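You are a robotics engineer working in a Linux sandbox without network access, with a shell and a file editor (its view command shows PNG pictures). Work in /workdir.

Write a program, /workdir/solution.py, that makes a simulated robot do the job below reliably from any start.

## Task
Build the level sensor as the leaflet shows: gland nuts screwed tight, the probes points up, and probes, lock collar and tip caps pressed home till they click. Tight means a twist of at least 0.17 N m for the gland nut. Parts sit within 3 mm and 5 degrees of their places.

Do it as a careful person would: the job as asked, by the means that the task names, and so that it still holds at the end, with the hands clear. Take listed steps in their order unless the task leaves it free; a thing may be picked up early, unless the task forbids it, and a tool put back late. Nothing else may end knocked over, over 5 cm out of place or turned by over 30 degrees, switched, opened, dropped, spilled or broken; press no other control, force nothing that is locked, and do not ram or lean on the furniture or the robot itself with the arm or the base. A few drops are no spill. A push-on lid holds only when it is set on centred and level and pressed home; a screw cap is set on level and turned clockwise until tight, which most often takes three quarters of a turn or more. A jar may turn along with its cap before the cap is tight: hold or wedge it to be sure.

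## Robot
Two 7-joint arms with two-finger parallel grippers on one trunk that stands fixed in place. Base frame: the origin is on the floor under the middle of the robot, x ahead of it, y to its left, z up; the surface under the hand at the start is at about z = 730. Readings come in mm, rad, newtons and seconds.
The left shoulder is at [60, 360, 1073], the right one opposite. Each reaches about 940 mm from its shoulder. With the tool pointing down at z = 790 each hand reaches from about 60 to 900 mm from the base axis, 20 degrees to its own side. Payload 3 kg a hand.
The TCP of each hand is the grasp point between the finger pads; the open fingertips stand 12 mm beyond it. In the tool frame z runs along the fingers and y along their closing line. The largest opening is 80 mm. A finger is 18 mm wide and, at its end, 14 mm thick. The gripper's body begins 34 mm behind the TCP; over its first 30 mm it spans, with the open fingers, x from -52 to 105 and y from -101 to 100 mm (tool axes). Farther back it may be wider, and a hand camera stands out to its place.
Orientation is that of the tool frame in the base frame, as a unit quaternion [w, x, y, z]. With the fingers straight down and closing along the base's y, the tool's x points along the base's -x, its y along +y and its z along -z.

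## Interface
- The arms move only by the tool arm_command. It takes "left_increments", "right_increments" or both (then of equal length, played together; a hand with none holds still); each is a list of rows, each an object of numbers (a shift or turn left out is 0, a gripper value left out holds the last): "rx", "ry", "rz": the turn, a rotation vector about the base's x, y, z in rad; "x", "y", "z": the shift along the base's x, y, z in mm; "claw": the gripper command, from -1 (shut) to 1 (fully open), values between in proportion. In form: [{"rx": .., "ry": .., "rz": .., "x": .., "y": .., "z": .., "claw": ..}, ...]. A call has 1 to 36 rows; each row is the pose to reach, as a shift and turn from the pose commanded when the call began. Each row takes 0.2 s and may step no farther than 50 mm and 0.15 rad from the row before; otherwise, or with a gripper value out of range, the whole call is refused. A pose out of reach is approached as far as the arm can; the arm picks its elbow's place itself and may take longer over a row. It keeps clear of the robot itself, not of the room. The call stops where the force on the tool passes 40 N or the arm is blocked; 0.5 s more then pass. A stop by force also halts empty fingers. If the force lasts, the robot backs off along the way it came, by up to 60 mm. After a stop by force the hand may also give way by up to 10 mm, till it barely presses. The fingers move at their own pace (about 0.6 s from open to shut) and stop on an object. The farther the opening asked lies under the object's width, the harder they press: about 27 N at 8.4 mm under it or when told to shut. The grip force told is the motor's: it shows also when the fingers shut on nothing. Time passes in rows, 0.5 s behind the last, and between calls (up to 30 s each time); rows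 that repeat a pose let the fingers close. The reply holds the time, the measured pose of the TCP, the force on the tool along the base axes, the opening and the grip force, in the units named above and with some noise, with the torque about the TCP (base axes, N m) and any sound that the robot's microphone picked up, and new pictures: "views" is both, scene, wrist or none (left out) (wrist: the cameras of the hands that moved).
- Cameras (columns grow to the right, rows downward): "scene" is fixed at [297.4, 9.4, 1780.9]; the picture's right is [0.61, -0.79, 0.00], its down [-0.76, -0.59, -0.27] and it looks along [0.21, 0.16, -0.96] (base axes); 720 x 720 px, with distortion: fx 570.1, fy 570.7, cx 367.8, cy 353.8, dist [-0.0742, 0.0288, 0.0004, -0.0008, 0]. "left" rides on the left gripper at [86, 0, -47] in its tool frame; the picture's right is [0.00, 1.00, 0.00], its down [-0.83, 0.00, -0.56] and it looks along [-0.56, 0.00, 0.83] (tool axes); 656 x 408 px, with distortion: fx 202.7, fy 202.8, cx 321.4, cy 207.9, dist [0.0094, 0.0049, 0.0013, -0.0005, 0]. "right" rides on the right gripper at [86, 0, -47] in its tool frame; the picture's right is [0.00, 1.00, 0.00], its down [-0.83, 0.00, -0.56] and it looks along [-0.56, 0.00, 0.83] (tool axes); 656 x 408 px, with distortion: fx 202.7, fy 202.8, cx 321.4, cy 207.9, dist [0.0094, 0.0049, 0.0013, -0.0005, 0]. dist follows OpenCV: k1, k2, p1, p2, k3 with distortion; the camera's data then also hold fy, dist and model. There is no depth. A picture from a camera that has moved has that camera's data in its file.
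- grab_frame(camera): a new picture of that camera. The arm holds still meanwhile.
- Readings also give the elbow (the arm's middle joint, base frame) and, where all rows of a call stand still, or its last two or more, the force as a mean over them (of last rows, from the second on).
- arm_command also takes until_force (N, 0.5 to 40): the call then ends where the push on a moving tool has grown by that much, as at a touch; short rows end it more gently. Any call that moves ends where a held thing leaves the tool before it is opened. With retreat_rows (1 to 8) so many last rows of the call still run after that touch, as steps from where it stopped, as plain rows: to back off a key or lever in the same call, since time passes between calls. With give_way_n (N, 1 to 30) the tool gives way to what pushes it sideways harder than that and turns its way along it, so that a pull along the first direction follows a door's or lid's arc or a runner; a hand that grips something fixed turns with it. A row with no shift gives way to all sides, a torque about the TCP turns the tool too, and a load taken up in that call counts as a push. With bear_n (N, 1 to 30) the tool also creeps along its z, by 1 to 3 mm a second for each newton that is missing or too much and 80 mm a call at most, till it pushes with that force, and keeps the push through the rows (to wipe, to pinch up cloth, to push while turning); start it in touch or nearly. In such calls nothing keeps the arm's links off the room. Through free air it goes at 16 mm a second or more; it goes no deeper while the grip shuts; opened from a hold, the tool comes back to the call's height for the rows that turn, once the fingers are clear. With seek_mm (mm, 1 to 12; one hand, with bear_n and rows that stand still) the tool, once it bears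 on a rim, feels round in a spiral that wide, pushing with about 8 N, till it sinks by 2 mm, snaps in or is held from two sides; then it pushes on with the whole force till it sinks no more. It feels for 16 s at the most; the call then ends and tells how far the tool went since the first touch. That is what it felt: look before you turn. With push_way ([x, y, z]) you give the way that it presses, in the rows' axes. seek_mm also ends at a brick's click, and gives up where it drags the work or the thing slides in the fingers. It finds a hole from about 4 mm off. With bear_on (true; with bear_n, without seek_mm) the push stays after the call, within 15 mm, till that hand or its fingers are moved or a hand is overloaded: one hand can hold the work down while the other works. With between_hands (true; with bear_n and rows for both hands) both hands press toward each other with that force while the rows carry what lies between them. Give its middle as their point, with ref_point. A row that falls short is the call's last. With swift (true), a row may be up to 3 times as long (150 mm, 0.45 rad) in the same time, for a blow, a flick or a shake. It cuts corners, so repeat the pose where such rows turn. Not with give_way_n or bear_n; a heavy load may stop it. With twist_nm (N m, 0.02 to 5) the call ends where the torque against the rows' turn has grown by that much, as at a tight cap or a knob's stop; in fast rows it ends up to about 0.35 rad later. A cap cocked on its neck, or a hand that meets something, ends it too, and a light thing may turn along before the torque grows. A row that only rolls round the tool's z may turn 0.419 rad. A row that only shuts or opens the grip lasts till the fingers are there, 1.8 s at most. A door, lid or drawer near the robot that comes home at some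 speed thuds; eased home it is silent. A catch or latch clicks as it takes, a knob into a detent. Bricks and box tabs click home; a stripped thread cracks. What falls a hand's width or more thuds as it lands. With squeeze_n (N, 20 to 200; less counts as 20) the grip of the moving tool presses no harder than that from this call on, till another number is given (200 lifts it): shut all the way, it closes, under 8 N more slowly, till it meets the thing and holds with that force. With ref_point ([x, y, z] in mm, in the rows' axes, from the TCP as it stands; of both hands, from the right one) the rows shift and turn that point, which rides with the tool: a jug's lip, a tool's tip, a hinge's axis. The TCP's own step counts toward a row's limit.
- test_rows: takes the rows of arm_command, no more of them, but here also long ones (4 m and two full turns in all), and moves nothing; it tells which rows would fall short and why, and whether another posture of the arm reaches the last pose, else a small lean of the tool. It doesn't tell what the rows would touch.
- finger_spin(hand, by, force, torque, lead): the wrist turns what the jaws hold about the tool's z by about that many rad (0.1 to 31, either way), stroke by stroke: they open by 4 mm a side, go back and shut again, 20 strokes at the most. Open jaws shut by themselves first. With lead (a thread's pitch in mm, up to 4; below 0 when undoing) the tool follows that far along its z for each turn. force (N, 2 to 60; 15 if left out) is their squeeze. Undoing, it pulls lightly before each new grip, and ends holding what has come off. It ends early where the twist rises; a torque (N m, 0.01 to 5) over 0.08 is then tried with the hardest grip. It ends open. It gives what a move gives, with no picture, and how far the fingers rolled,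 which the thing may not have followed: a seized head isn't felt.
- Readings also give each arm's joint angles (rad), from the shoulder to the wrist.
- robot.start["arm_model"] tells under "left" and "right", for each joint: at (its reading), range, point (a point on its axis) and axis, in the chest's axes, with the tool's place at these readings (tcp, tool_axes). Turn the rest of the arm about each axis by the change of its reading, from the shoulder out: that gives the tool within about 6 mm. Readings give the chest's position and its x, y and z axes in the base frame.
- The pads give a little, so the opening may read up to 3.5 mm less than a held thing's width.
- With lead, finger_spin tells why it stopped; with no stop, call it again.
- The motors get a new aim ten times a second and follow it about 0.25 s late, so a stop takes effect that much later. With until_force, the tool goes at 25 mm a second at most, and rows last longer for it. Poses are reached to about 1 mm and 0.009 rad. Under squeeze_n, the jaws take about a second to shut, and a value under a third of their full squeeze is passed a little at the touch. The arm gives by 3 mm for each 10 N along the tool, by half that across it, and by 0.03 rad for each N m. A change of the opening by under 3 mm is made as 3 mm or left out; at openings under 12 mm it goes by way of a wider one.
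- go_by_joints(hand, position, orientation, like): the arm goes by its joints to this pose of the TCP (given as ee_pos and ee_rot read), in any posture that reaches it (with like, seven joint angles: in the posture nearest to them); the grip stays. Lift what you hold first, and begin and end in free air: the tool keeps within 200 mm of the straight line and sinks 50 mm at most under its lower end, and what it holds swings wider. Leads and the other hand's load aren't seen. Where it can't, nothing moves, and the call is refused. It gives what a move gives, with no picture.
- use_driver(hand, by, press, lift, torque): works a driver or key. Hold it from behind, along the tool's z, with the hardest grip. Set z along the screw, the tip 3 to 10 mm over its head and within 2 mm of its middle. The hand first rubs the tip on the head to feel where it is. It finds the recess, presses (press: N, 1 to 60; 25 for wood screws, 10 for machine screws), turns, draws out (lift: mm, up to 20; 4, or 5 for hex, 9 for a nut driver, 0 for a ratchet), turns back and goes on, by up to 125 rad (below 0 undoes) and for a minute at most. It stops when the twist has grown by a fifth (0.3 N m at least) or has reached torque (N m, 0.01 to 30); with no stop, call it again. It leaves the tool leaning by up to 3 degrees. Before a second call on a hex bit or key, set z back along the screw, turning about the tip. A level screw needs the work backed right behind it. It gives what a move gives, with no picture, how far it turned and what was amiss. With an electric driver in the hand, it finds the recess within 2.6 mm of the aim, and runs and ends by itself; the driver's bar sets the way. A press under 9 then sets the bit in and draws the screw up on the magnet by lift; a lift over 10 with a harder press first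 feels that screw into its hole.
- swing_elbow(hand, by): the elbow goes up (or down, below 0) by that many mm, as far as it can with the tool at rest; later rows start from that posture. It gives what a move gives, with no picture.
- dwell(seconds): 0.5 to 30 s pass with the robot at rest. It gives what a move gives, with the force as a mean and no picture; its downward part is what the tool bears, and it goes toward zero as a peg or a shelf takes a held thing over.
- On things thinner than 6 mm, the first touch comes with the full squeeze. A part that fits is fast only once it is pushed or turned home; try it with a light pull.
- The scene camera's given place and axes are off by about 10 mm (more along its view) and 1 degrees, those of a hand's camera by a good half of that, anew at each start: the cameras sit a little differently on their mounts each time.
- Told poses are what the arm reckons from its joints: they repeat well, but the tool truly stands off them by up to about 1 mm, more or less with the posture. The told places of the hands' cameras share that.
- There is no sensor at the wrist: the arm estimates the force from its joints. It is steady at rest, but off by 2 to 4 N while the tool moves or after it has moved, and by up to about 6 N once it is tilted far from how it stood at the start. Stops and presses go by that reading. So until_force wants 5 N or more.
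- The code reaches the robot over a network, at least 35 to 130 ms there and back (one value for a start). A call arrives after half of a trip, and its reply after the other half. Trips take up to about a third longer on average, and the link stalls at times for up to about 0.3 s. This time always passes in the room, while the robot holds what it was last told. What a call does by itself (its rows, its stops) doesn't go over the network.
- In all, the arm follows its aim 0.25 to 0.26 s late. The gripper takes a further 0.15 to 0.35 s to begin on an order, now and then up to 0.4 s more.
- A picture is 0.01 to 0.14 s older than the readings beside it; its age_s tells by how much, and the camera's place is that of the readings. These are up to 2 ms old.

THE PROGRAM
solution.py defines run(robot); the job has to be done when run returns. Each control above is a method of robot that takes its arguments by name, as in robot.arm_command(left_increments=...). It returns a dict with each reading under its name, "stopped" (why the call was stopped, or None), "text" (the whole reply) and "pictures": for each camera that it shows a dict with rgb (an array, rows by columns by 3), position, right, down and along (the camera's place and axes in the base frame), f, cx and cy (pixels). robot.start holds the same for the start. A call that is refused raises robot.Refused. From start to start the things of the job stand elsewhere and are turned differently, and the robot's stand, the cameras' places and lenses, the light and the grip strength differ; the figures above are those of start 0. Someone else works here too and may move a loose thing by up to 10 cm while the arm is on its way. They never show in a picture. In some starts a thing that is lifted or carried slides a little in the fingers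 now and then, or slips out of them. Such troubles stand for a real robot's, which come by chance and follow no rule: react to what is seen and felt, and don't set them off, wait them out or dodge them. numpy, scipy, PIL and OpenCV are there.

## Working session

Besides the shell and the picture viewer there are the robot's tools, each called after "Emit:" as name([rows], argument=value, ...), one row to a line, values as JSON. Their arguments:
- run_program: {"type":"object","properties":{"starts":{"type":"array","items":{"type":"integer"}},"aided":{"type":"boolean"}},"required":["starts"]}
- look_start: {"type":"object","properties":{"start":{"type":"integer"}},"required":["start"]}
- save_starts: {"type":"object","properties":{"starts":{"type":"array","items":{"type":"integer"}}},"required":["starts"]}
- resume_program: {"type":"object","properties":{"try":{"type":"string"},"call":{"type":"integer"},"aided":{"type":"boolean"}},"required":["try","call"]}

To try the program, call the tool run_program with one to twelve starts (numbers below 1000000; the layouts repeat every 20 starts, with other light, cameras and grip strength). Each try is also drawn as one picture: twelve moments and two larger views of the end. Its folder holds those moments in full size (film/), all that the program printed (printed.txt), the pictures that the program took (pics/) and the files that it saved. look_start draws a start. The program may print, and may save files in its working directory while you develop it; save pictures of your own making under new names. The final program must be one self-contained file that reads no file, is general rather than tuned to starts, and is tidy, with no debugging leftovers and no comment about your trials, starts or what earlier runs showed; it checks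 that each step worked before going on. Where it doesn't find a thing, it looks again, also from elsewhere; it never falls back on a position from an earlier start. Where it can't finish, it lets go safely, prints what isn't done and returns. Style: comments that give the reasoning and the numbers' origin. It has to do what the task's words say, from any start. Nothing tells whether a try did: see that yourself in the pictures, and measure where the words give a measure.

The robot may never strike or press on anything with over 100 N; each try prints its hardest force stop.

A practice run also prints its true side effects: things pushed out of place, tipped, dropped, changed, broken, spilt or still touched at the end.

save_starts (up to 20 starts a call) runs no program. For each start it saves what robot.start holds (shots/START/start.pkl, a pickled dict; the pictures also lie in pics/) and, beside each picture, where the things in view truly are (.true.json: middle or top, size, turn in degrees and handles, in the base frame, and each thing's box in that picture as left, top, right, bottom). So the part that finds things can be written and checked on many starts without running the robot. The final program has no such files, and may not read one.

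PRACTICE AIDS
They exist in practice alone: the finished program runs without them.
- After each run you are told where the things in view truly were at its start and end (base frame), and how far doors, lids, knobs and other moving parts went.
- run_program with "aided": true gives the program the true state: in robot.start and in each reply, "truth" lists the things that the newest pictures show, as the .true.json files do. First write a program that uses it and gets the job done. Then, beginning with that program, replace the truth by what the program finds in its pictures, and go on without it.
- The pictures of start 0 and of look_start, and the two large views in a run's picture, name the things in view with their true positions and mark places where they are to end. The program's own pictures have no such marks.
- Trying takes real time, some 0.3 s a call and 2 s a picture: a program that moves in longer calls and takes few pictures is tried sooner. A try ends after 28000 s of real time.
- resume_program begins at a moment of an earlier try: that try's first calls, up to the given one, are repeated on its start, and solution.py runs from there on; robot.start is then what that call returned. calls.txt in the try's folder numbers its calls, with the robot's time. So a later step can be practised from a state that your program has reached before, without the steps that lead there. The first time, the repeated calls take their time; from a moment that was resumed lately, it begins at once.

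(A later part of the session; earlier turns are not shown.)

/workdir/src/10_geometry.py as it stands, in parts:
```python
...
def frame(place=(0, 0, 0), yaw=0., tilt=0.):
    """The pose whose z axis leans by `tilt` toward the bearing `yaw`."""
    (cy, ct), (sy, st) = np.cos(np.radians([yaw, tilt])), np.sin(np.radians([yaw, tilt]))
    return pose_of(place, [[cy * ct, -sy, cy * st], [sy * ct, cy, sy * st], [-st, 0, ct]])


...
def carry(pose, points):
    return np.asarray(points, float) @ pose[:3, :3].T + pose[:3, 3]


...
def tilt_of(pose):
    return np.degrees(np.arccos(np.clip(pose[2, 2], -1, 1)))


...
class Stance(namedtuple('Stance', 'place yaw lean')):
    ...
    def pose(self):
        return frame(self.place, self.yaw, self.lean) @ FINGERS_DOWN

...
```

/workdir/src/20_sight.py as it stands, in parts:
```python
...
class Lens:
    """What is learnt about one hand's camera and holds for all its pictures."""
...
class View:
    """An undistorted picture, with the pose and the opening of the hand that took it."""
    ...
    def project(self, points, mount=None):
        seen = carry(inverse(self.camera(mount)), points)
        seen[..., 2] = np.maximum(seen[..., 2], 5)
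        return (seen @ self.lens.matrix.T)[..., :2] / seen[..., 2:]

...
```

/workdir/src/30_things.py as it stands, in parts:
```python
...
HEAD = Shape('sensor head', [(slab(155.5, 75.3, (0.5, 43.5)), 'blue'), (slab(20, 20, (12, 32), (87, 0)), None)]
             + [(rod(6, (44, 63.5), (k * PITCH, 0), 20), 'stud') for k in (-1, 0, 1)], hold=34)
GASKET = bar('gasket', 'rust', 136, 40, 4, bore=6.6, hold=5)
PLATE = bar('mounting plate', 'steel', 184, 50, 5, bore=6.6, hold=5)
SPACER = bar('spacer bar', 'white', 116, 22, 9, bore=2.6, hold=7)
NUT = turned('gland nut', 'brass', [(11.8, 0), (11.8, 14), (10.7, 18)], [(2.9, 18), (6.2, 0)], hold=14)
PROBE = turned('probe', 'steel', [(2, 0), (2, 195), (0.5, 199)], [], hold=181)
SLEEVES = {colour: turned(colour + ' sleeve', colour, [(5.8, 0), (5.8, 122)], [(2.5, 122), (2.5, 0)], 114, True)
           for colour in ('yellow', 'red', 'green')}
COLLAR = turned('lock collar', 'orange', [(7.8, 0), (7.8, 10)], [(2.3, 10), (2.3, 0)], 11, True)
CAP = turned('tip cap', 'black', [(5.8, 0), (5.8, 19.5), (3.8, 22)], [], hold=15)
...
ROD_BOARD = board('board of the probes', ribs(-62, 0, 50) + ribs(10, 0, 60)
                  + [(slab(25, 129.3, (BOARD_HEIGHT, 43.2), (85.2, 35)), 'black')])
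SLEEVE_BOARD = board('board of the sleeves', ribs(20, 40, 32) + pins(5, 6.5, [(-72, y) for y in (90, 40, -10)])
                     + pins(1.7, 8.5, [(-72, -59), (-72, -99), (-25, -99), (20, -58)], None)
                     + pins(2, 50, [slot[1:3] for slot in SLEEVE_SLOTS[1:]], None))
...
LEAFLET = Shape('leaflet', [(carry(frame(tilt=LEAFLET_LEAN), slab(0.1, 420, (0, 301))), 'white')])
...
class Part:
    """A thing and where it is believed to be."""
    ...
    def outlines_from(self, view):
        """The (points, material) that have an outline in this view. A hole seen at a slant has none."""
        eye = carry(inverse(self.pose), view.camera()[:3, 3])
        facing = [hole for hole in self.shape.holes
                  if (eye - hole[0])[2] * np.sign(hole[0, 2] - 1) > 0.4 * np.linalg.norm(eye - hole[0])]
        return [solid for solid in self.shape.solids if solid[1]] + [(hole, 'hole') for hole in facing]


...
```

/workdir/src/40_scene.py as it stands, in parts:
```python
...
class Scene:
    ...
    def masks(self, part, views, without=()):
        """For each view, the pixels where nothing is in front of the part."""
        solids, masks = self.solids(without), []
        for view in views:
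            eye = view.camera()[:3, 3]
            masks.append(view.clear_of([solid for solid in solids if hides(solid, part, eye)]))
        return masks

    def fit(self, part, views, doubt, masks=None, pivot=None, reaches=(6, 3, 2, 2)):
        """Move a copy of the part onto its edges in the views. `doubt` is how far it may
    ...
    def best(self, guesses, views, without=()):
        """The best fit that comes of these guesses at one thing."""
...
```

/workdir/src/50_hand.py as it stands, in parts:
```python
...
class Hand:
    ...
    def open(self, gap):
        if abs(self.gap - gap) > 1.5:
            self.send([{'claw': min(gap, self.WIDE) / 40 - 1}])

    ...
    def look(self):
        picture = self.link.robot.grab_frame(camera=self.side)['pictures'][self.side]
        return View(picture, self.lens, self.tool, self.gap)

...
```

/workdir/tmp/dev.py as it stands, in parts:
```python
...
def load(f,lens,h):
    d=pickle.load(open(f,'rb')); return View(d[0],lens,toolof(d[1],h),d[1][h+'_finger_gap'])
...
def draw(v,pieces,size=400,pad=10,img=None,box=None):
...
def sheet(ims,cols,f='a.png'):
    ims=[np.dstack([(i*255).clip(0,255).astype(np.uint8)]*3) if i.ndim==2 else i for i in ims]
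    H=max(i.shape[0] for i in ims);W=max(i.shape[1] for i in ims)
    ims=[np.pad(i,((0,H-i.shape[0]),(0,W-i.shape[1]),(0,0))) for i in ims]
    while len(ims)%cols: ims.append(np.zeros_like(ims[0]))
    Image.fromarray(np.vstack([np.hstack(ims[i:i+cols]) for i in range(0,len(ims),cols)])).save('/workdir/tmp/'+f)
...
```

```bash
cd /workdir && for s in 21 28 37; do echo ==== $s; grep -v "look v\|best 0.[0-3]" runs/012_start$s/log.txt | cut -c1-170 | sed -n '1,200p' | awk 'NR>8' | grep -v '^  *\(File\|return\|\^\|~\)' | head -110; done
```

```text
==== 21
  17.6 #20   best 0.76 tip cap [ 732.1 -141.   735.9] t90 err [ 1.1 -0.  -0.1] truetilt 88
  17.6 #20   best 0.81 tip cap [452.5 -81.5 736.4] t90 err [0.5 0.5 0.4] truetilt 88
  46.9 #37     fit(find_leaflet) 0.76 leaflet d [8.8 7.  0. ]
  46.9 #37   best 0.63 sensor head [716.5 305.2 752.5] t0 err [ 7.5 -6.8 -9.5] truetilt 0
  46.9 #37 SURVEY [array([-1.4,  4. ,  3.5, -0.8,  0.6, -0.1]), array([-0.1,  1.4, -5.9,  0.1, -0.3, -0.1])] 
     leaflet [836.8 231.  861.7] t0 
     gland nut [478.8  84.  747.8] t0 
     gland nut [714.4  60.8 748.2] t0 
     gland nut [ 639.7 -144.4  741.8] t90 
     lock collar [542.2 -57.1 744.3] t0 
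     tip cap [576.8 -27.5 745.3] t90 
     tip cap [452.5 -81.5 736.4] t90 
     tip cap [ 732.1 -141.   735.9] t90 
     sensor head [716.5 305.2 752.5] t0
  46.9 #37 == site 0
  55.7 #44     fit(track) 0.47 sensor head d [-0.4  0.7  0. ]
  55.7 #44   track True [716.3 306.  731. ] 133.4 []
  55.7 #44   pick
  58.5 #48     fit(pick) 0.38 sensor head d [-0.5 -0.4  0. ]
  65.0 #53   take sensor head [715.6 305.5 752.5] t0 gap 76.0 stance [715.9 305.2 768.9] -47 0 grip [ 0.2  0.2 37.9]
  70.5 #58   release [515.9 189.7 768.3] -0 0
  70.5 #58 == site 1
  75.5 #65     fit(track) 0.65 sensor head d [0.1 0.  0. ]
  75.5 #65   track True [515.5 189.8 730. ] -180.0 []
  75.5 #65 == gasket round 0
  81.9 #71   best 0.83 gasket [542.8 615.8 752.8] t1 err [-0.2  0.8 -0.2] truetilt 0
  81.9 #71   pick
  86.4 #75     fit(pick) 0.76 gasket d [-0.1 -0.7  0. ]
  91.8 #79   take gasket [543.  615.1 752.8] t0 gap 39.6 stance [543.  614.9 759.8] -90 0 grip [0.2 0.  9. ]
  91.8 #79   offer
  96.8 #83   regard steady 0.73 slid 0.73 dfoot [-0.2 -0.1 -0.2] dlean 0.2 err [ 0.4  0.6 -0.3] truetilt 0
  96.8 #83     fit(track) 0.69 sensor head d [-0.1 -0.8  0. ]
  96.8 #83   track True [515.4 189.  730. ] -179.9 []
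 102.6 #87   lay
 104.7 #89   release [515.5 189.3 787. ] 1 0
 104.7 #89 == gasket round 1
 110.9 #97     fit(track) 0.61 sensor head d [0.7 0.8 0. ]
 110.9 #97   track True [516.1 189.8 730. ] 179.9 []
 110.9 #97   found_in (array([ 1. ,  0.7, -0.3]), 't1.2', 'err [ 0.1  0.1 -0.3] truetilt 0') clicks 0
 110.9 #97 DONE gasket
 110.9 #97 == mounting plate round 0
 121.7 #105   best 0.70 mounting plate [615.  615.9 755. ] t6 err [0.  0.9 2. ] truetilt 0
 121.7 #105   pick
 128.5 #111     fit(pick) 0.48 mounting plate d [-0.6  0.8  0. ]
 134.9 #116   take mounting plate [614.7 616.7 755. ] t0 gap 49.6 stance [614.7 557.9 762.2] -90 0 grip [58.7  0.  10.1]
 134.9 #116   set_down
 141.6 #121     arm_command 6 [543.8, 556.8, 762.2] [0.3, 0.2, -1.6] 49.6 stopped in row 7 (left hand): the force on the tool changed by as much as was asked; the command
 144.8 #122   release [543.8 556.8 762.3] -90 1
 144.8 #122 == mounting plate round 1
 144.8 #122   found_in None clicks 0
 152.9 #130   best 0.75 mounting plate [543.9 614.9 753.1] t4 err [-0.1  0.9  0.1] truetilt 0
 152.9 #130   pick
 157.3 #134     fit(pick) 0.70 mounting plate d [-0.1 -0.5  0. ]
 163.6 #139   take mounting plate [543.9 614.4 753.1] t0 gap 50.0 stance [543.9 614.1 760. ] -90 -0 grip [0.4 0.  9.4]
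 163.6 #139   offer
 168.5 #143   regard steady 0.55 slid 0.55 dfoot [ 0.1 -0.1 -0.3] dlean 0.1 err [ 0.   0.5 -0.4] truetilt 0
 168.5 #143     fit(track) 0.80 sensor head d [-0.2 -0.6  0. ]
 168.5 #143   track True [515.9 189.2 730. ] -180.0 []
 176.2 #149   lay
 178.4 #151   release [516.7 189.1 787. ] 1 -0
 178.4 #151 == mounting plate round 2
 184.9 #159     fit(track) 0.65 sensor head d [0.5 0.5 0. ]
 184.9 #159   track True [516.5 189.7 730. ] 179.9 []
 184.9 #159   found_in (array([0. , 0.9, 0.3]), 't4.3', 'err [ 0.4 -0.4  0.8] truetilt 0') clicks 0
 184.9 #159   pick
 190.2 #164     fit(pick) 0.65 mounting plate d [ 0.2 -0.2  0. ]
 194.7 #167   take mounting plate [516.6 188.2 780.8] t0 gap 49.6 stance [516.6 188.2 790.4] 1 0 grip [-0.   0.  12.1]
 194.7 #167   lay
 196.6 #169   release [516.5 188.2 789.5] 1 0
 196.6 #169 == mounting plate round 3
 202.6 #177     fit(track) 0.70 sensor head d [-0.4 -0.   0. ]
 202.6 #177   track True [516.  189.7 730. ] -179.8 []
 202.6 #177   found_in (array([ 0.8,  1.2, -0.2]), 't0.9', 'err [0.2 0.4 0.3] truetilt 0') clicks 0
 202.6 #177 DONE mounting plate
 202.6 #177 == gland nut at the cable gland round 0
 213.4 #185     fit(track) 0.69 sensor head d [-0.3 -0.7  0. ]
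 213.4 #185   track True [515.8 188.9 730. ] 179.9 []
 224.1 #197   best 0.70 gland nut [477.9  83.3 747.5] t0 err [-0.1  0.3 -0.5] truetilt 0
 224.1 #197   pick
 230.7 #201     fit(pick) 0.71 gland nut d [0.3 0.5 0. ]
 236.5 #206   take gland nut [478.   83.8 747.5] t0 gap 22.4 stance [478.   84.5 756.4] 90 0 grip [ 0.7  0.  17.9]
 236.5 #206   offer
 239.5 #210   regard steady 0.78 slid 0.89 dfoot [-1.1 -0.1  0.9] dlean 0.5 err [ 0.1  1.4 -1.5] truetilt 0
 239.5 #210     fit(track) 0.76 sensor head d [0.1 1.  0. ]
 239.5 #210   track True [515.8 189.9 730. ] -179.9 []
 244.7 #216     arm_command 6 [469.7, 189.9, 806.5] [-3.0, 0.5, -2.2] 22.4 stopped in row 5 (right hand): the force on the tool changed by as much as was asked; the comma
 246.6 #216   screw
 248.4 #218   release [469.6 190.  806.5] 90 1
 252.4 #223     finger_spin  [468.4, 188.1, 802.1] [-1.8, 0.7, -1.5] 36.0 None  18.675
 317.1 #224     finger_spin  [468.3, 188.5, 800.9] [-2.2, 0.8, -2.0] 35.6 the twist at the wrist rose to the torque asked for  8.674
 372.5 #224 == gland nut at the cable gland round 1
 379.1 #232     fit(track) 0.74 sensor head d [-1.5 -1.2  0. ]
 379.1 #232   track True [514.4 188.8 730. ] -179.8 []
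 379.1 #232   found_in (array([-0.1, -0.3, -0.5]), 't1.6', 'err [ 0.3  0.8 -0.5] truetilt 0') clicks 0
 379.1 #232 DONE gland nut at the cable gland
==== 28
  23.0 #20   best 0.72 tip cap [555.7 -80.8 744.7] t90 err [-1.3  1.2 -0.3] truetilt 88
  23.0 #20   best 0.67 tip cap [804.4 -51.9 735.7] t90 err [-1.6  0.1 -0.3] truetilt 88
  49.3 #37     fit(find_leaflet) 0.70 leaflet d [ 7.8 13.4  0. ]
  49.3 #37   best 0.58 sensor head [711.1 294.3 751.8] t0 err [  7.1   5.3 -10.2] truetilt 0
  49.3 #37 SURVEY [array([-0.1, -1. ,  6.5, -0.2,  0.2,  0.2]), array([-1.6,  2.1, -1.3, -0.1, -0.2, -0.3])] 
     leaflet [899.8 301.4 861.7] t0 
     gland nut [561.7  83.  743. ] t29 
     gland nut [513.5 -43.9 743. ] t28 
     gland nut [622.7  95.6 738.2] t0 
     lock collar [ 695.5 -113.1  744.3] t0 
     tip cap [555.7 -80.8 744.7] t90 
     tip cap [627.6 -36.5 744.8] t90 
     tip cap [804.4 -51.9 735.7] t90 
     sensor head [711.1 294.3 751.8] t0
  49.3 #37 == site 0
  58.7 #44     fit(track) 0.65 sensor head d [-0.2  1.2  0. ]
  58.7 #44   track True [710.8 295.5 730.3] 36.1 []
  58.7 #44   pick
  63.0 #48     fit(pick) 0.54 sensor head d [0.2 0.2 0. ]
  69.2 #53   take sensor head [711.1 295.6 751.8] t0 gap 75.8 stance [711.  295.1 768.1] -144 0 grip [ 0.3 -0.5 37.8]
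  74.6 #58   release [560.5 169.8 768.9] -180 0
  74.6 #58 == site 1
  80.2 #65     fit(track) 0.73 sensor head d [-0.1  0.5  0. ]
  80.2 #65   track True [560.7 170.6 730. ] -179.8 []
  80.2 #65 == gasket round 0
  86.8 #71   best 0.88 gasket [592.5 566.1 753.2] t1 err [-0.5  1.1  0.2] truetilt 0
  86.8 #71   pick
  90.8 #75     fit(pick) 0.75 gasket d [-0.  -0.8  0. ]
  97.0 #80   take gasket [592.6 565.3 753.2] t0 gap 39.6 stance [592.6 565.1 760.9] -90 0 grip [0.2 0.  9.7]
  97.0 #80   offer
 102.1 #84   regard steady 0.78 slid 0.83 dfoot [ 0.1 -0.5 -0.4] dlean 0.0 err [-0.3  0.4  0.4] truetilt 0
 102.1 #84     fit(track) 0.73 sensor head d [-0.7 -1.1  0. ]
 102.1 #84   track True [559.9 169.5 730. ] -179.7 []
 110.3 #90   lay
 112.7 #92   release [560.7 169.9 786.5] 0 0
 112.7 #92 == gasket round 1
 119.2 #100     fit(track) 0.71 sensor head d [0.3 0.8 0. ]
 119.2 #100   track True [560.2 170.3 730. ] -179.7 []
 119.2 #100   found_in (array([ 0.9, -0.2,  0.2]), 't1.6', 'err [-0.7  0.4  0.2] truetilt 0') clicks 0
 119.2 #100 DONE gasket
 119.2 #100 == mounting plate round 0
 129.6 #108   best 0.64 mounting plate [664.7 566.5 754.8] t6 err [-0.3  1.5  1.8] truetilt 0
 129.6 #108   pick
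 136.8 #114     fit(pick) 0.50 mounting plate d [-0.2  0.7  0. ]
 141.5 #117   take mounting plate [664.8 567.1 754.8] t0 gap 50.0 stance [664.5 508.5 761. ] -90 0 grip [58.6  0.   9.1]
 141.5 #117   set_down
 148.6 #122     arm_command 6 [592.2, 507.2, 760.8] [-0.4, -0.3, -1.4] 50.0 stopped in row 7 (left hand): the force on the tool changed by as much as was asked; the comma
 152.1 #123   release [592.3 507.3 760.8] -90 1
 152.1 #123 == mounting plate round 1
 152.1 #123   found_in None clicks 0
 158.8 #131   best 0.67 mounting plate [592.  564.5 752.9] t2 err [ 0.   0.5 -0.1] truetilt 0
 158.8 #131   pick
 164.1 #135     fit(pick) 0.65 mounting plate d [0.7 0.1 0. ]
 170.8 #140   take mounting plate [593.  564.6 752.9] t0 gap 50.0 stance [593.  564.5 759.7] 89 0 grip [-0.1  0.   9.3]
 170.8 #140   offer
 175.5 #144   regard steady 0.62 slid 0.63 dfoot [ 0.7  0.1 -0.7] dlean 0.1 err [-0.4 -0.3  0.2] truetilt 0
 175.5 #144     fit(track) 0.80 sensor head d [ 0.  -0.6  0. ]
 175.5 #144   track True [560.2 169.7 730. ] -179.7 []
 183.5 #150   lay
 183.5 #151     arm_command 9 [561.3, 169.7, 789.4] [0.2, -0.6, -1.8] 50.0 stopped in row 3 (left hand): the force on the tool changed by as much as was asked; the comman
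 186.6 #152   release [561.3 169.7 789.5] -0 0
 186.6 #152 == mounting plate round 2
 193.2 #160     fit(track) 0.66 sensor head d [-0.1  0.4  0. ]
 193.2 #160   track True [560.1 170.  730. ] -179.7 []
 193.2 #160   found_in (array([-0.9,  0.4,  0.5]), 't4.9', 'err [-0.  -0.6  1. ] truetilt 0') clicks 0
 193.2 #160   pick
 199.7 #165     fit(pick) 0.51 mounting plate d [0.1 0.5 0. ]
 206.4 #170   take mounting plate [561.1 169.3 781. ] t0 gap 50.0 stance [560.8 169.3 792.1] -180 -0 grip [ 0.3  0.  13.6]
 206.4 #170   lay
 208.8 #172   release [560.7 169.3 792.1] -180 -0
 208.8 #172 == mounting plate round 3
 215.3 #180     fit(track) 0.66 sensor head d [0.3 0.2 0. ]
 215.3 #180   track True [560.4 170.2 730. ] -179.8 []
 215.3 #180   found_in (array([-1.1,  0.5, -0.3]), 't1.2', 'err [0.6 0.6 0.2] truetilt 0') clicks 0
 215.3 #180 DONE mounting plate
 215.3 #180 == gland nut at the cable gland round 0
 226.8 #188     fit(track) 0.70 sensor head d [-0.3 -0.3  0. ]
 226.8 #188   track True [560.2 169.9 730. ] 179.9 []
 238.2 #200   search
 247.3 #210   best 0.69 gland nut [536.4 101.1 738.9] t0 err [-0.6  1.1 -0.1] truetilt 0
 261.4 #222   best 0.72 gland nut [536.5 100.8 739.2] t0 err [-0.5  0.8  0.2] truetilt 0
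 261.4 #222   pick
 267.6 #227     fit(pick) 0.75 gland nut d [-0.3  0.7  0. ]
 273.9 #232   take gland nut [536.1 101.5 739.2] t0 gap 22.9 stance [536.1 100.3 747.4] 90 -12 grip [ 2.4  0.  17.1]
 273.9 #232   offer
 276.9 #236   regard steady 0.89 slid 0.92 dfoot [0.5 0.3 0.5] dlean -2.2 err [-0.8  0.7  0.1] truetilt 0
 276.9 #236     fit(track) 0.75 sensor head d [-0.5  0.7  0. ]
 276.9 #236   track True [559.7 170.6 730. ] -179.7 []
 282.3 #242     arm_command 6 [513.5, 168.1, 806.4] [-0.5, 0.7, 0.5] 22.9 stopped in row 5 (right hand): the force on the tool changed by as much as was asked; the comman
 284.1 #242   screw
 284.1 #243     arm_command 5 [513.5, 168.1, 806.4] [-1.2, -0.1, 0.6] 22.9 stopped in row 1 (right hand): the force on the tool changed by as much as was asked; the comma
 286.4 #244   release [513.6 169.3 806.6] 90 -14
 292.0 #251     finger_spin  [514.7, 170.4, 800.8] [-0.8, -0.4, -1.2] 37.4 None  18.5
 355.7 #252     finger_spin  [515.2, 169.6, 798.1] [0.0, 0.0, -1.6] 36.6 the twist at the wrist rose to the torque asked for  7.697
 412.2 #252 == gland nut at the cable gland round 1
 420.0 #260     fit(track) 0.72 sensor head d [ 0.6 -0.1  0. ]
 420.0 #260   track True [560.3 170.5 730. ] 179.8 []
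 420.0 #260   found_in None clicks 0
 428.1 #269   best 0.64 gland nut [515.  170.9 791.2] t5 err [-1.   0.9 -0.8] truetilt 0
 428.1 #269   pick
 435.2 #273     fit(pick) 0.00 gland nut d [0. 0. 0.]
 435.2 #273 MISHAP in pick the gland nut is no longer where it was
 435.2 #273 == gland nut at the cable gland round 2
 435.2 #273   found_in None clicks 0
 445.4 #284   best 0.62 gland nut [515.  170.9 791.2] t4 err [-1.   0.9 -0.8] truetilt 0
 445.4 #284   pick
 450.7 #288     fit(pick) 0.67 gland nut d [-0.1  0.1  0. ]
 456.9 #293   take gland nut [514.9 171.1 791.2] t4 gap 22.6 stance [514.9 170.5 800.1] 90 -0 grip [-1.1  0.  17.9]
 456.9 #293   screw
 456.9 #293 Traceback (most recent call last):
==== 37
  18.6 #20   best 0.71 tip cap [480.  -74.4 745.7] t90 err [-1.  -0.4  0.7] truetilt 90
  18.6 #20   best 0.77 tip cap [ 532.6 -114.   750.6] t0 err [-0.4  1.   0.6] truetilt 0
  48.6 #37     fit(find_leaflet) 0.56 leaflet d [11.9  9.5  0. ]
  48.6 #37   best 0.54 sensor head [612.2 257.  752.8] t1 err [ 4.2  7.  -9.2] truetilt 0
  48.6 #37 SURVEY [array([ 5. , -1. , -4.5, -0.2,  0.9,  0.4]), array([-2.7, -2.9, -3.1,  0.6,  0.7, -0. ])] 
     leaflet [823.9 345.5 861.7] t0 
     gland nut [462.8   4.1 743.6] t27 
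     gland nut [781.   45.3 738.7] t0 
     gland nut [755.  -66.8 741.7] t90 
     lock collar [605.2 -83.5 744.3] t0 
     tip cap [ 532.6 -114.   750.6] t0 
     tip cap [ 654.5 -195.3  736.2] t90 
     tip cap [480.  -74.4 745.7] t90 
     sensor head [612.2 257.  752.8] t1
  48.6 #37 == site 0
  57.7 #44     fit(track) 0.59 sensor head d [ 2.6 -1.6  0. ]
  57.7 #44   track True [614.7 255.3 731.3] 34.4 []
  57.7 #44   pick
  61.8 #48     fit(pick) 0.44 sensor head d [ 0.6 -0.2  0. ]
  68.2 #53   take sensor head [615.3 255.2 752.8] t1 gap 75.9 stance [615.7 256.2 769. ] -146 0 grip [-1.   0.7 37.7]
  70.8 #57     arm_command 7 [511.3, 140.0, 768.9] [-2.1, 0.9, -7.7] 75.9 stopped in row 4 (left hand): the force on the tool changed by as much as was asked; the command
  73.7 #58   release [511.6 139.9 769.2] -180 0
  73.7 #58 == site 1
  78.8 #65     fit(track) 0.78 sensor head d [-0.7  1.5  0. ]
  78.8 #65   track True [509.7 140.8 730. ] -179.8 []
  78.8 #65 == gasket round 0
  85.1 #71   best 0.81 gasket [547.7 575.6 753. ] t1 err [-0.3  0.6  0. ] truetilt 0
  85.1 #71   pick
  89.1 #75     fit(pick) 0.76 gasket d [-0.  -0.7  0. ]
  95.0 #80   take gasket [547.  574.9 753. ] t0 gap 39.5 stance [546.9 574.6 760. ] -95 -0 grip [0.3 0.  9. ]
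  95.0 #80   offer
 100.0 #84   regard steady 0.77 slid 0.77 dfoot [ 0.1  0.1 -1.1] dlean -0.1 err [-0.4 -1.1  0.3] truetilt 0
 100.0 #84     fit(track) 0.72 sensor head d [-0.6 -0.8  0. ]
 100.0 #84   track True [509.1 140.1 730. ] -179.9 []
 107.8 #90   lay
 110.0 #92   release [509.6 140.3 786.8] 1 0
 110.0 #92 == gasket round 1
 116.3 #100     fit(track) 0.74 sensor head d [0.2 0.4 0. ]
 116.3 #100   track True [509.3 140.5 730. ] -179.7 []
 116.3 #100   found_in (array([ 0.6, -0.2,  0. ]), 't1.5', 'err [-1.3 -0.4  0. ] truetilt 0') clicks 0
 116.3 #100 DONE gasket
 116.3 #100 == mounting plate round 0
 126.4 #108   best 0.77 mounting plate [621.3 567.8 752.3] t4 err [ 1.3 -1.2 -0.7] truetilt 0
 126.4 #108   pick
 136.9 #114     fit(pick) 0.56 mounting plate d [-1.8  0.4  0. ]
 143.1 #119   take mounting plate [619.3 568.2 752.3] t0 gap 50.0 stance [614.1 509.6 758.3] -95 0 grip [58.8  0.   8.5]
 143.1 #119   set_down
 149.9 #124     arm_command 6 [542.7, 516.8, 758.8] [-1.8, -0.3, -0.2] 50.0 stopped in row 7 (left hand): the force on the tool changed by as much as was asked; the comma
 153.8 #125   release [542.7 516.9 758.3] -95 -0
 153.8 #125 == mounting plate round 1
 153.8 #125   found_in None clicks 0
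 160.1 #133   best 0.68 mounting plate [546.8 575.5 752.9] t0 err [-0.2 -0.5 -0.1] truetilt 0
 160.1 #133   pick
 165.2 #137     fit(pick) 0.76 mounting plate d [ 1.2 -0.1  0. ]
 169.9 #140   take mounting plate [548.  575.4 752.9] t0 gap 50.0 stance [547.9 575.  759.2] 85 0 grip [-0.5  0.   8.8]
 169.9 #140   offer
 174.7 #144   regard steady 0.64 slid 0.57 dfoot [ 0.5 -0.   0.1] dlean 0.2 err [-0.6 -1.  -0.5] truetilt 0
 174.7 #144     fit(track) 0.78 sensor head d [-0.3 -0.9  0. ]
 174.7 #144   track True [509.  139.7 730. ] 180.0 []
 182.4 #150   lay
 185.1 #152   release [509.4 139.3 786.7] 0 0
 185.1 #152 == mounting plate round 2
 191.4 #160     fit(track) 0.76 sensor head d [0.4 0.8 0. ]
 191.4 #160   track True [509.4 140.5 730. ] -179.7 []
 191.4 #160   found_in (array([0.7, 1.1, 1.1]), 't5.5', 'err [-1.3 -0.8  1.6] truetilt 0') clicks 0
 191.4 #160   pick
 196.6 #165     fit(pick) 0.68 mounting plate d [ 0.6 -0.4  0. ]
 203.0 #170   take mounting plate [509.3 139.3 781.6] t0 gap 50.0 stance [509.  139.3 791.4] 0 -0 grip [-0.2  0.  12.3]
 203.0 #170   lay
 205.8 #172   release [509.  139.3 791.4] 0 -0
 205.8 #172 == mounting plate round 3
 212.2 #180     fit(track) 0.56 sensor head d [-0.  -0.5  0. ]
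 212.2 #180   track True [509.4 140.  730. ] -179.8 []
 212.2 #180   found_in (array([ 0.9,  1. , -0.2]), 't4.1', 'err [-1.5 -1.1  0.3] truetilt 0') clicks 0
 212.2 #180   pick
 217.1 #185     fit(pick) 0.71 mounting plate d [ 0.7 -0.   0. ]
 221.6 #188   take mounting plate [509.2 139.5 780.3] t0 gap 50.0 stance [509.5 139.4 791.3] -0 0 grip [ 0.2  0.  13.5]
 221.6 #188   lay
 223.9 #190   release [509.5 139.4 790.3] -0 0
 223.9 #190 == mounting plate round 4
 230.0 #198     fit(track) 0.66 sensor head d [0.1 0.7 0. ]
 230.0 #198   track True [509.5 140.7 730. ] -179.6 []
 230.0 #198   found_in (array([0.7, 1. , 0.3]), 't4.9', 'err [-1.1 -0.5  0.7] truetilt 0') clicks 0
 230.0 #198   pick
 235.2 #203     fit(pick) 0.74 mounting plate d [ 0.2 -0.3  0. ]
 238.5 #205   take mounting plate [509.1 138.8 780.8] t0 gap 50.0 stance [509.2 138.8 790.7] 0 0 grip [ 0.1  0.  12.4]
 238.5 #205   lay
 241.0 #207   release [509.  138.8 789.8] -0 0
 241.0 #207 == mounting plate round 5
 247.1 #215     fit(track) 0.69 sensor head d [-0.1 -0.5  0. ]
 247.1 #215   track True [509.4 140.3 730. ] -179.7 []
 247.1 #215   found_in (array([0.5, 1.3, 0.6]), 't5.0', 'err [-1.1 -1.3  1.1] truetilt 0') clicks 0
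 247.1 #215   pick
 252.2 #220     fit(pick) 0.75 mounting plate d [0.5 0.  0. ]
 258.7 #225   take mounting plate [509.4 138.6 781.1] t0 gap 50.0 stance [509.6 138.6 791.1] -0 -0 grip [ 0.2  0.  12.5]
 258.7 #225   lay
 261.0 #227   release [509.5 138.7 791.1] -0 -0
 261.0 #227 == mounting plate round 6
 267.3 #235     fit(track) 0.73 sensor head d [ 0.1 -0.   0. ]
 267.3 #235   track True [509.5 140.2 730. ] -179.7 []
 267.3 #235   found_in (array([0.8, 1.3, 1. ]), 't5.6', 'err [-1.3 -1.3  1.5] truetilt 0') clicks 0
 267.3 #235   pick
 272.7 #240     fit(pick) 0.64 mounting plate d [ 0.4 -0.3  0. ]
 279.5 #245   take mounting plate [509.2 138.8 781.5] t0 gap 49.7 stance [508.8 138.8 790.7] -0 -0 grip [-0.3  0.  11.7]
 279.5 #245   lay
 281.8 #247   release [508.7 138.8 790.7] -0 -0
 281.8 #247 == mounting plate round 7
 287.9 #255     fit(track) 0.77 sensor head d [-0.  0.  0.]
 287.9 #255   track True [509.5 140.2 730. ] -179.8 []
 287.9 #255   found_in (array([1. , 1.2, 0.1]), 't2.0', 'err [-1.5 -1.   0.6] truetilt 0') clicks 0
```

```bash
cd /workdir && python - <<'E'
import pickle
d=pickle.load(open('runs/012_start0/v048.pkl','rb'))
for t in d['truth']: print(t)
E
ls runs/012_start0 | head -20; cat runs/012_start0/calls.txt | sed -n 255,275p | cut -c1-250
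```

```text
{'name': 'sensor head', 'centre': [470.0, 187.0, 762.0], 'size': [175.0, 76.0, 64.0], 'yaw': -3.0, 'tilt': 0, 'foot_top_z': [730.0, 794.0]}
{'name': 'flange gasket', 'centre': [460.0, 186.0, 776.0], 'size': [136.0, 40.0, 4.0], 'yaw': 177.0, 'tilt': 0, 'foot_top_z': [774.0, 778.0]}
{'name': 'mounting plate', 'centre': [460.0, 186.0, 780.0], 'size': [184.0, 50.0, 5.0], 'yaw': 177.0, 'tilt': 0, 'foot_top_z': [778.0, 783.0]}
{'name': 'yellow sleeve', 'centre': [645.0, -40.0, 800.0], 'size': [12.0, 12.0, 122.0], 'yaw': -90.0, 'tilt': 0, 'foot_top_z': [739.0, 861.0]}
{'name': 'red sleeve', 'centre': [645.0, -95.0, 800.0], 'size': [12.0, 12.0, 122.0], 'yaw': -90.0, 'tilt': 0, 'foot_top_z': [739.0, 861.0]}
{'name': 'green sleeve', 'centre': [645.0, 15.0, 800.0], 'size': [12.0, 12.0, 122.0], 'yaw': -90.0, 'tilt': 0, 'foot_top_z': [739.0, 861.0]}
{'name': 'spacer bar', 'centre': [575.0, 35.0, 755.0], 'size': [116.0, 22.0, 9.0], 'yaw': -90.0, 'tilt': 0, 'foot_top_z': [751.0, 760.0]}
{'name': 'gland nut', 'centre': [506.0, 185.0, 792.0], 'size': [24.0, 24.0, 18.0], 'yaw': 46.0, 'tilt': 0, 'foot_top_z': [783.0, 801.0]}
{'name': 'ground probe', 'centre': [641.0, 699.0, 842.0], 'size': [4.0, 4.0, 199.0], 'yaw': -92.0, 'tilt': 0, 'foot_top_z': [743.0, 942.0]}
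{'name': 'tip cap', 'centre': [483.0, -65.0, 750.0], 'size': [12.0, 12.0, 22.0], 'yaw': -90.0, 'tilt': 0, 'foot_top_z': [739.0, 761.0]}
{'name': 'gland nut', 'centre': [728.0, 63.0, 739.0], 'size': [24.0, 24.0, 18.0], 'yaw': -113.0, 'tilt': 0, 'foot_top_z': [730.0, 748.0]}
{'name': 'ground probe', 'centre': [639.0, 649.0, 842.0], 'size': [4.0, 4.0, 199.0], 'yaw': -92.0, 'tilt': 0, 'foot_top_z': [743.0, 942.0]}
{'name': 'tip cap', 'centre': [473.0, -143.0, 736.0], 'size': [12.0, 12.0, 22.0], 'yaw': -89.0, 'tilt': 88, 'foot_top_z': [728.0, 744.0]}
{'name': 'gland nut', 'centre': [702.0, -39.0, 742.0], 'size': [24.0, 24.0, 18.0], 'yaw': -87.0, 'tilt': 90, 'foot_top_z': [727.0, 756.0]}
{'name': 'ground probe', 'centre': [637.0, 599.0, 842.0], 'size': [4.0, 4.0, 199.0], 'yaw': -92.0, 'tilt': 0, 'foot_top_z': [743.0, 942.0]}
{'name': 'tip cap', 'centre': [613.0, -116.0, 745.0], 'size': [12.0, 12.0, 22.0], 'yaw': 46.0, 'tilt': 88, 'foot_top_z': [737.0, 753.0]}
calls.txt
film
film.png
log.txt
pics
printed.txt
solution.py
v001.pkl
v002.pkl
v003.pkl
v004.pkl
v005.pkl
v006.pkl
v007.pkl
v008.pkl
v009.pkl
v010.pkl
v011.pkl
v012.pkl
v013.pkl
255 293.8 s arm_command
256 295.7 s arm_command
257 296.5 s arm_command
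258 297.7 s arm_command
259 298.7 s arm_command
260 299.6 s arm_command
261 300.6 s arm_command
262 301.6 s arm_command
263 365.9 s finger_spin
264 431.1 s finger_spin
265 498.6 s finger_spin
266 549.2 s finger_spin
267 549.3 s test_rows
268 550.3 s arm_command
269 552.0 s arm_command
270 553.1 s arm_command
271 553.2 s grab_frame
272 553.4 s test_rows
273 556.3 s arm_command
274 556.4 s grab_frame
275 556.6 s test_rows
```

```bash
cd /workdir && cat >> tmp/dev.py <<'E'
SHAPES={s.name:s for s in (HEAD,GASKET,PLATE,SPACER,NUT,PROBE,COLLAR,CAP,LEAFLET,ROD_BOARD,SLEEVE_BOARD,*SLEEVES.values())}
def lv(run,n):
    d=pickle.load(open(glob.glob('/workdir/runs/%s*'%run)[0]+'/v%03d.pkl'%n,'rb'))
    L=Lens(d['picture']); L.gain=d['gain']; L.mount=d['mount']; v=View(d['picture'],L,d['tool'],d['gap']); v.d=d
    sc=Scene(); ps=[Part(SHAPES[n],p) for n,p in d['parts']]; sc.boards,sc.parts=ps[:2],ps[2:]; v.scene=sc
    v.load=d['load'] and min((p for p in sc.parts if p.shape.name==d['load'][0]),key=lambda p:np.abs(p.pose-d['load'][1]).sum())
    return v
def ov(v,parts,size=400,pad=12,img=None,box=None):
    return draw(v,[v.project(carry(p.pose,pts)) for p in parts for pts,_ in p.outlines_from(v)],size,pad,img,box)
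def raw(v,parts,size=400,pad=12,img=None):
    allp=np.vstack([v.project(s) for p in parts for s in p.solids]);lo=np.maximum(allp.min(0)-pad,0).astype(int);hi=np.minimum(allp.max(0)+pad,[655,407]).astype(int)
    return draw(v,[np.array([[-99,-99],[-98,-99],[-99,-98.]])],size,pad,img,(*lo,*hi))
def named(v,n): return [p for p in v.scene.parts if n in p.shape.name]
def tru(v,n): return [t for t in v.d['truth'] if n in t['name']]
E
cat > tmp/t12.py <<'E'
exec(open('tmp/dev.py').read())
ims=[]
for run,ns in (('012_start0',(29,30)),('012_start37',(29,30))):
    vs=[lv(run,n) for n in ns]; sc=vs[0].scene; head=named(vs[0],'head')[0]
    pl=named(vs[0],'plate')[0]
    g=Part(PLATE,head.pose@frame((0,0,48)))
    m=sc.masks(g,vs,[pl])
    f=sc.fit(g,vs,(1,1,2,1,1,1),m,reaches=(4,3,2,2)); print(f.score,tilt_of(f.part.pose),f.part.foot-g.foot)
    for v,k in zip(vs,m): ims+=[raw(v,[g],480),ov(v,[f.part],480),raw(v,[g],480,img=v.look('steel')*k+0.2*(1-k))]
sheet(ims,3)
E
python tmp/t12.py
```

```text
0.6865756947407446 4.570436545744068 [ 0.56 -0.53  0.13]
0.6798407161275968 5.5967730540011225 [-0.36 -0.24  1.14]
```

View /workdir/tmp/a.png

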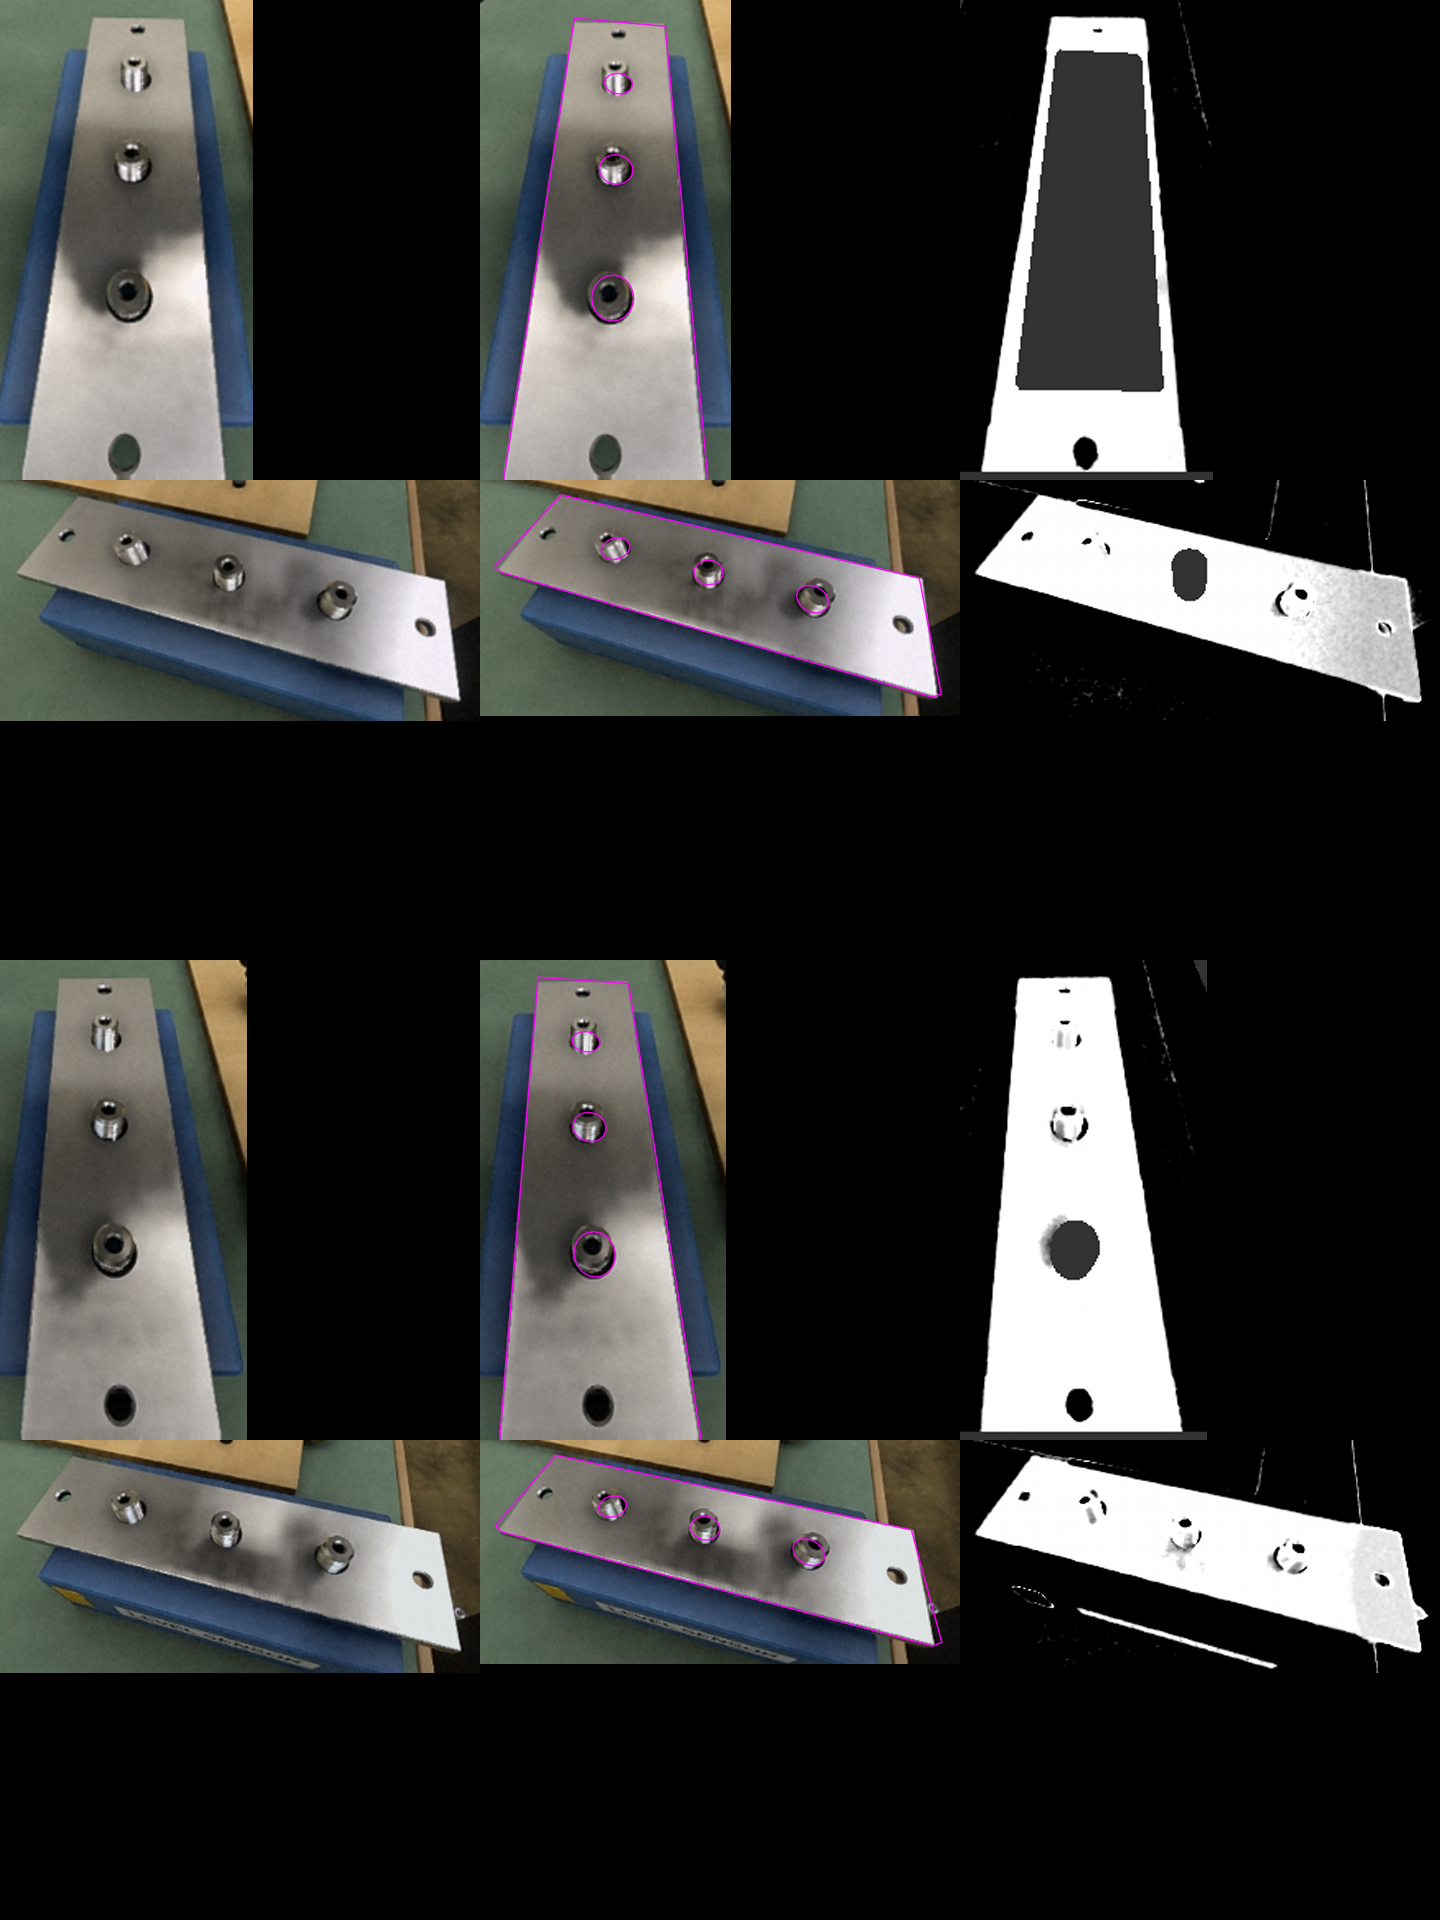

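```bash
cd /workdir && cat > tmp/t12.py <<'E'
exec(open('tmp/dev.py').read())
ims=[]
for run,ns in (('012_start0',(22,23)),('012_start21',(22,23))):
    vs=[lv(run,n) for n in ns]; sc=vs[0].scene
    pl=named(vs[0],'plate')[0]
    m=sc.masks(pl,vs,[pl])
    f=sc.fit(pl,vs,(1,1,0,0,0,1),m,reaches=(4,3,2,2)); print(f.score,tilt_of(f.part.pose),f.part.foot-pl.foot)
    f2=sc.fit(pl,vs,(4,4,4,3,3,1),m,reaches=(4,3,2,2)); print(f2.score,tilt_of(f2.part.pose),f2.part.foot-pl.foot)
    f3=sc.best([pl],vs,[pl]); print(f3.score,tilt_of(f3.part.pose),f3.part.foot-pl.foot)
    for v,k in zip(vs,m): ims+=[raw(v,[pl],600),ov(v,[f.part],600),ov(v,[f3.part],600)]
sheet(ims[:6],3)
E
python tmp/t12.py
```

```text
0.6552332733100272 0.0 [0.42 0.16 0.  ]
0.6202699469768929 0.8482818926447194 [0.42 0.21 0.27]
0.6584479827005759 5.538758316993164 [0.57 0.68 1.84]
0.6300546921541925 0.0 [-0.51  0.02  0.  ]
0.696636459303598 5.6223062766005425 [-0.31  0.28  1.45]
0.696515922725544 5.681711185464244 [-0.32  0.3   1.46]
```

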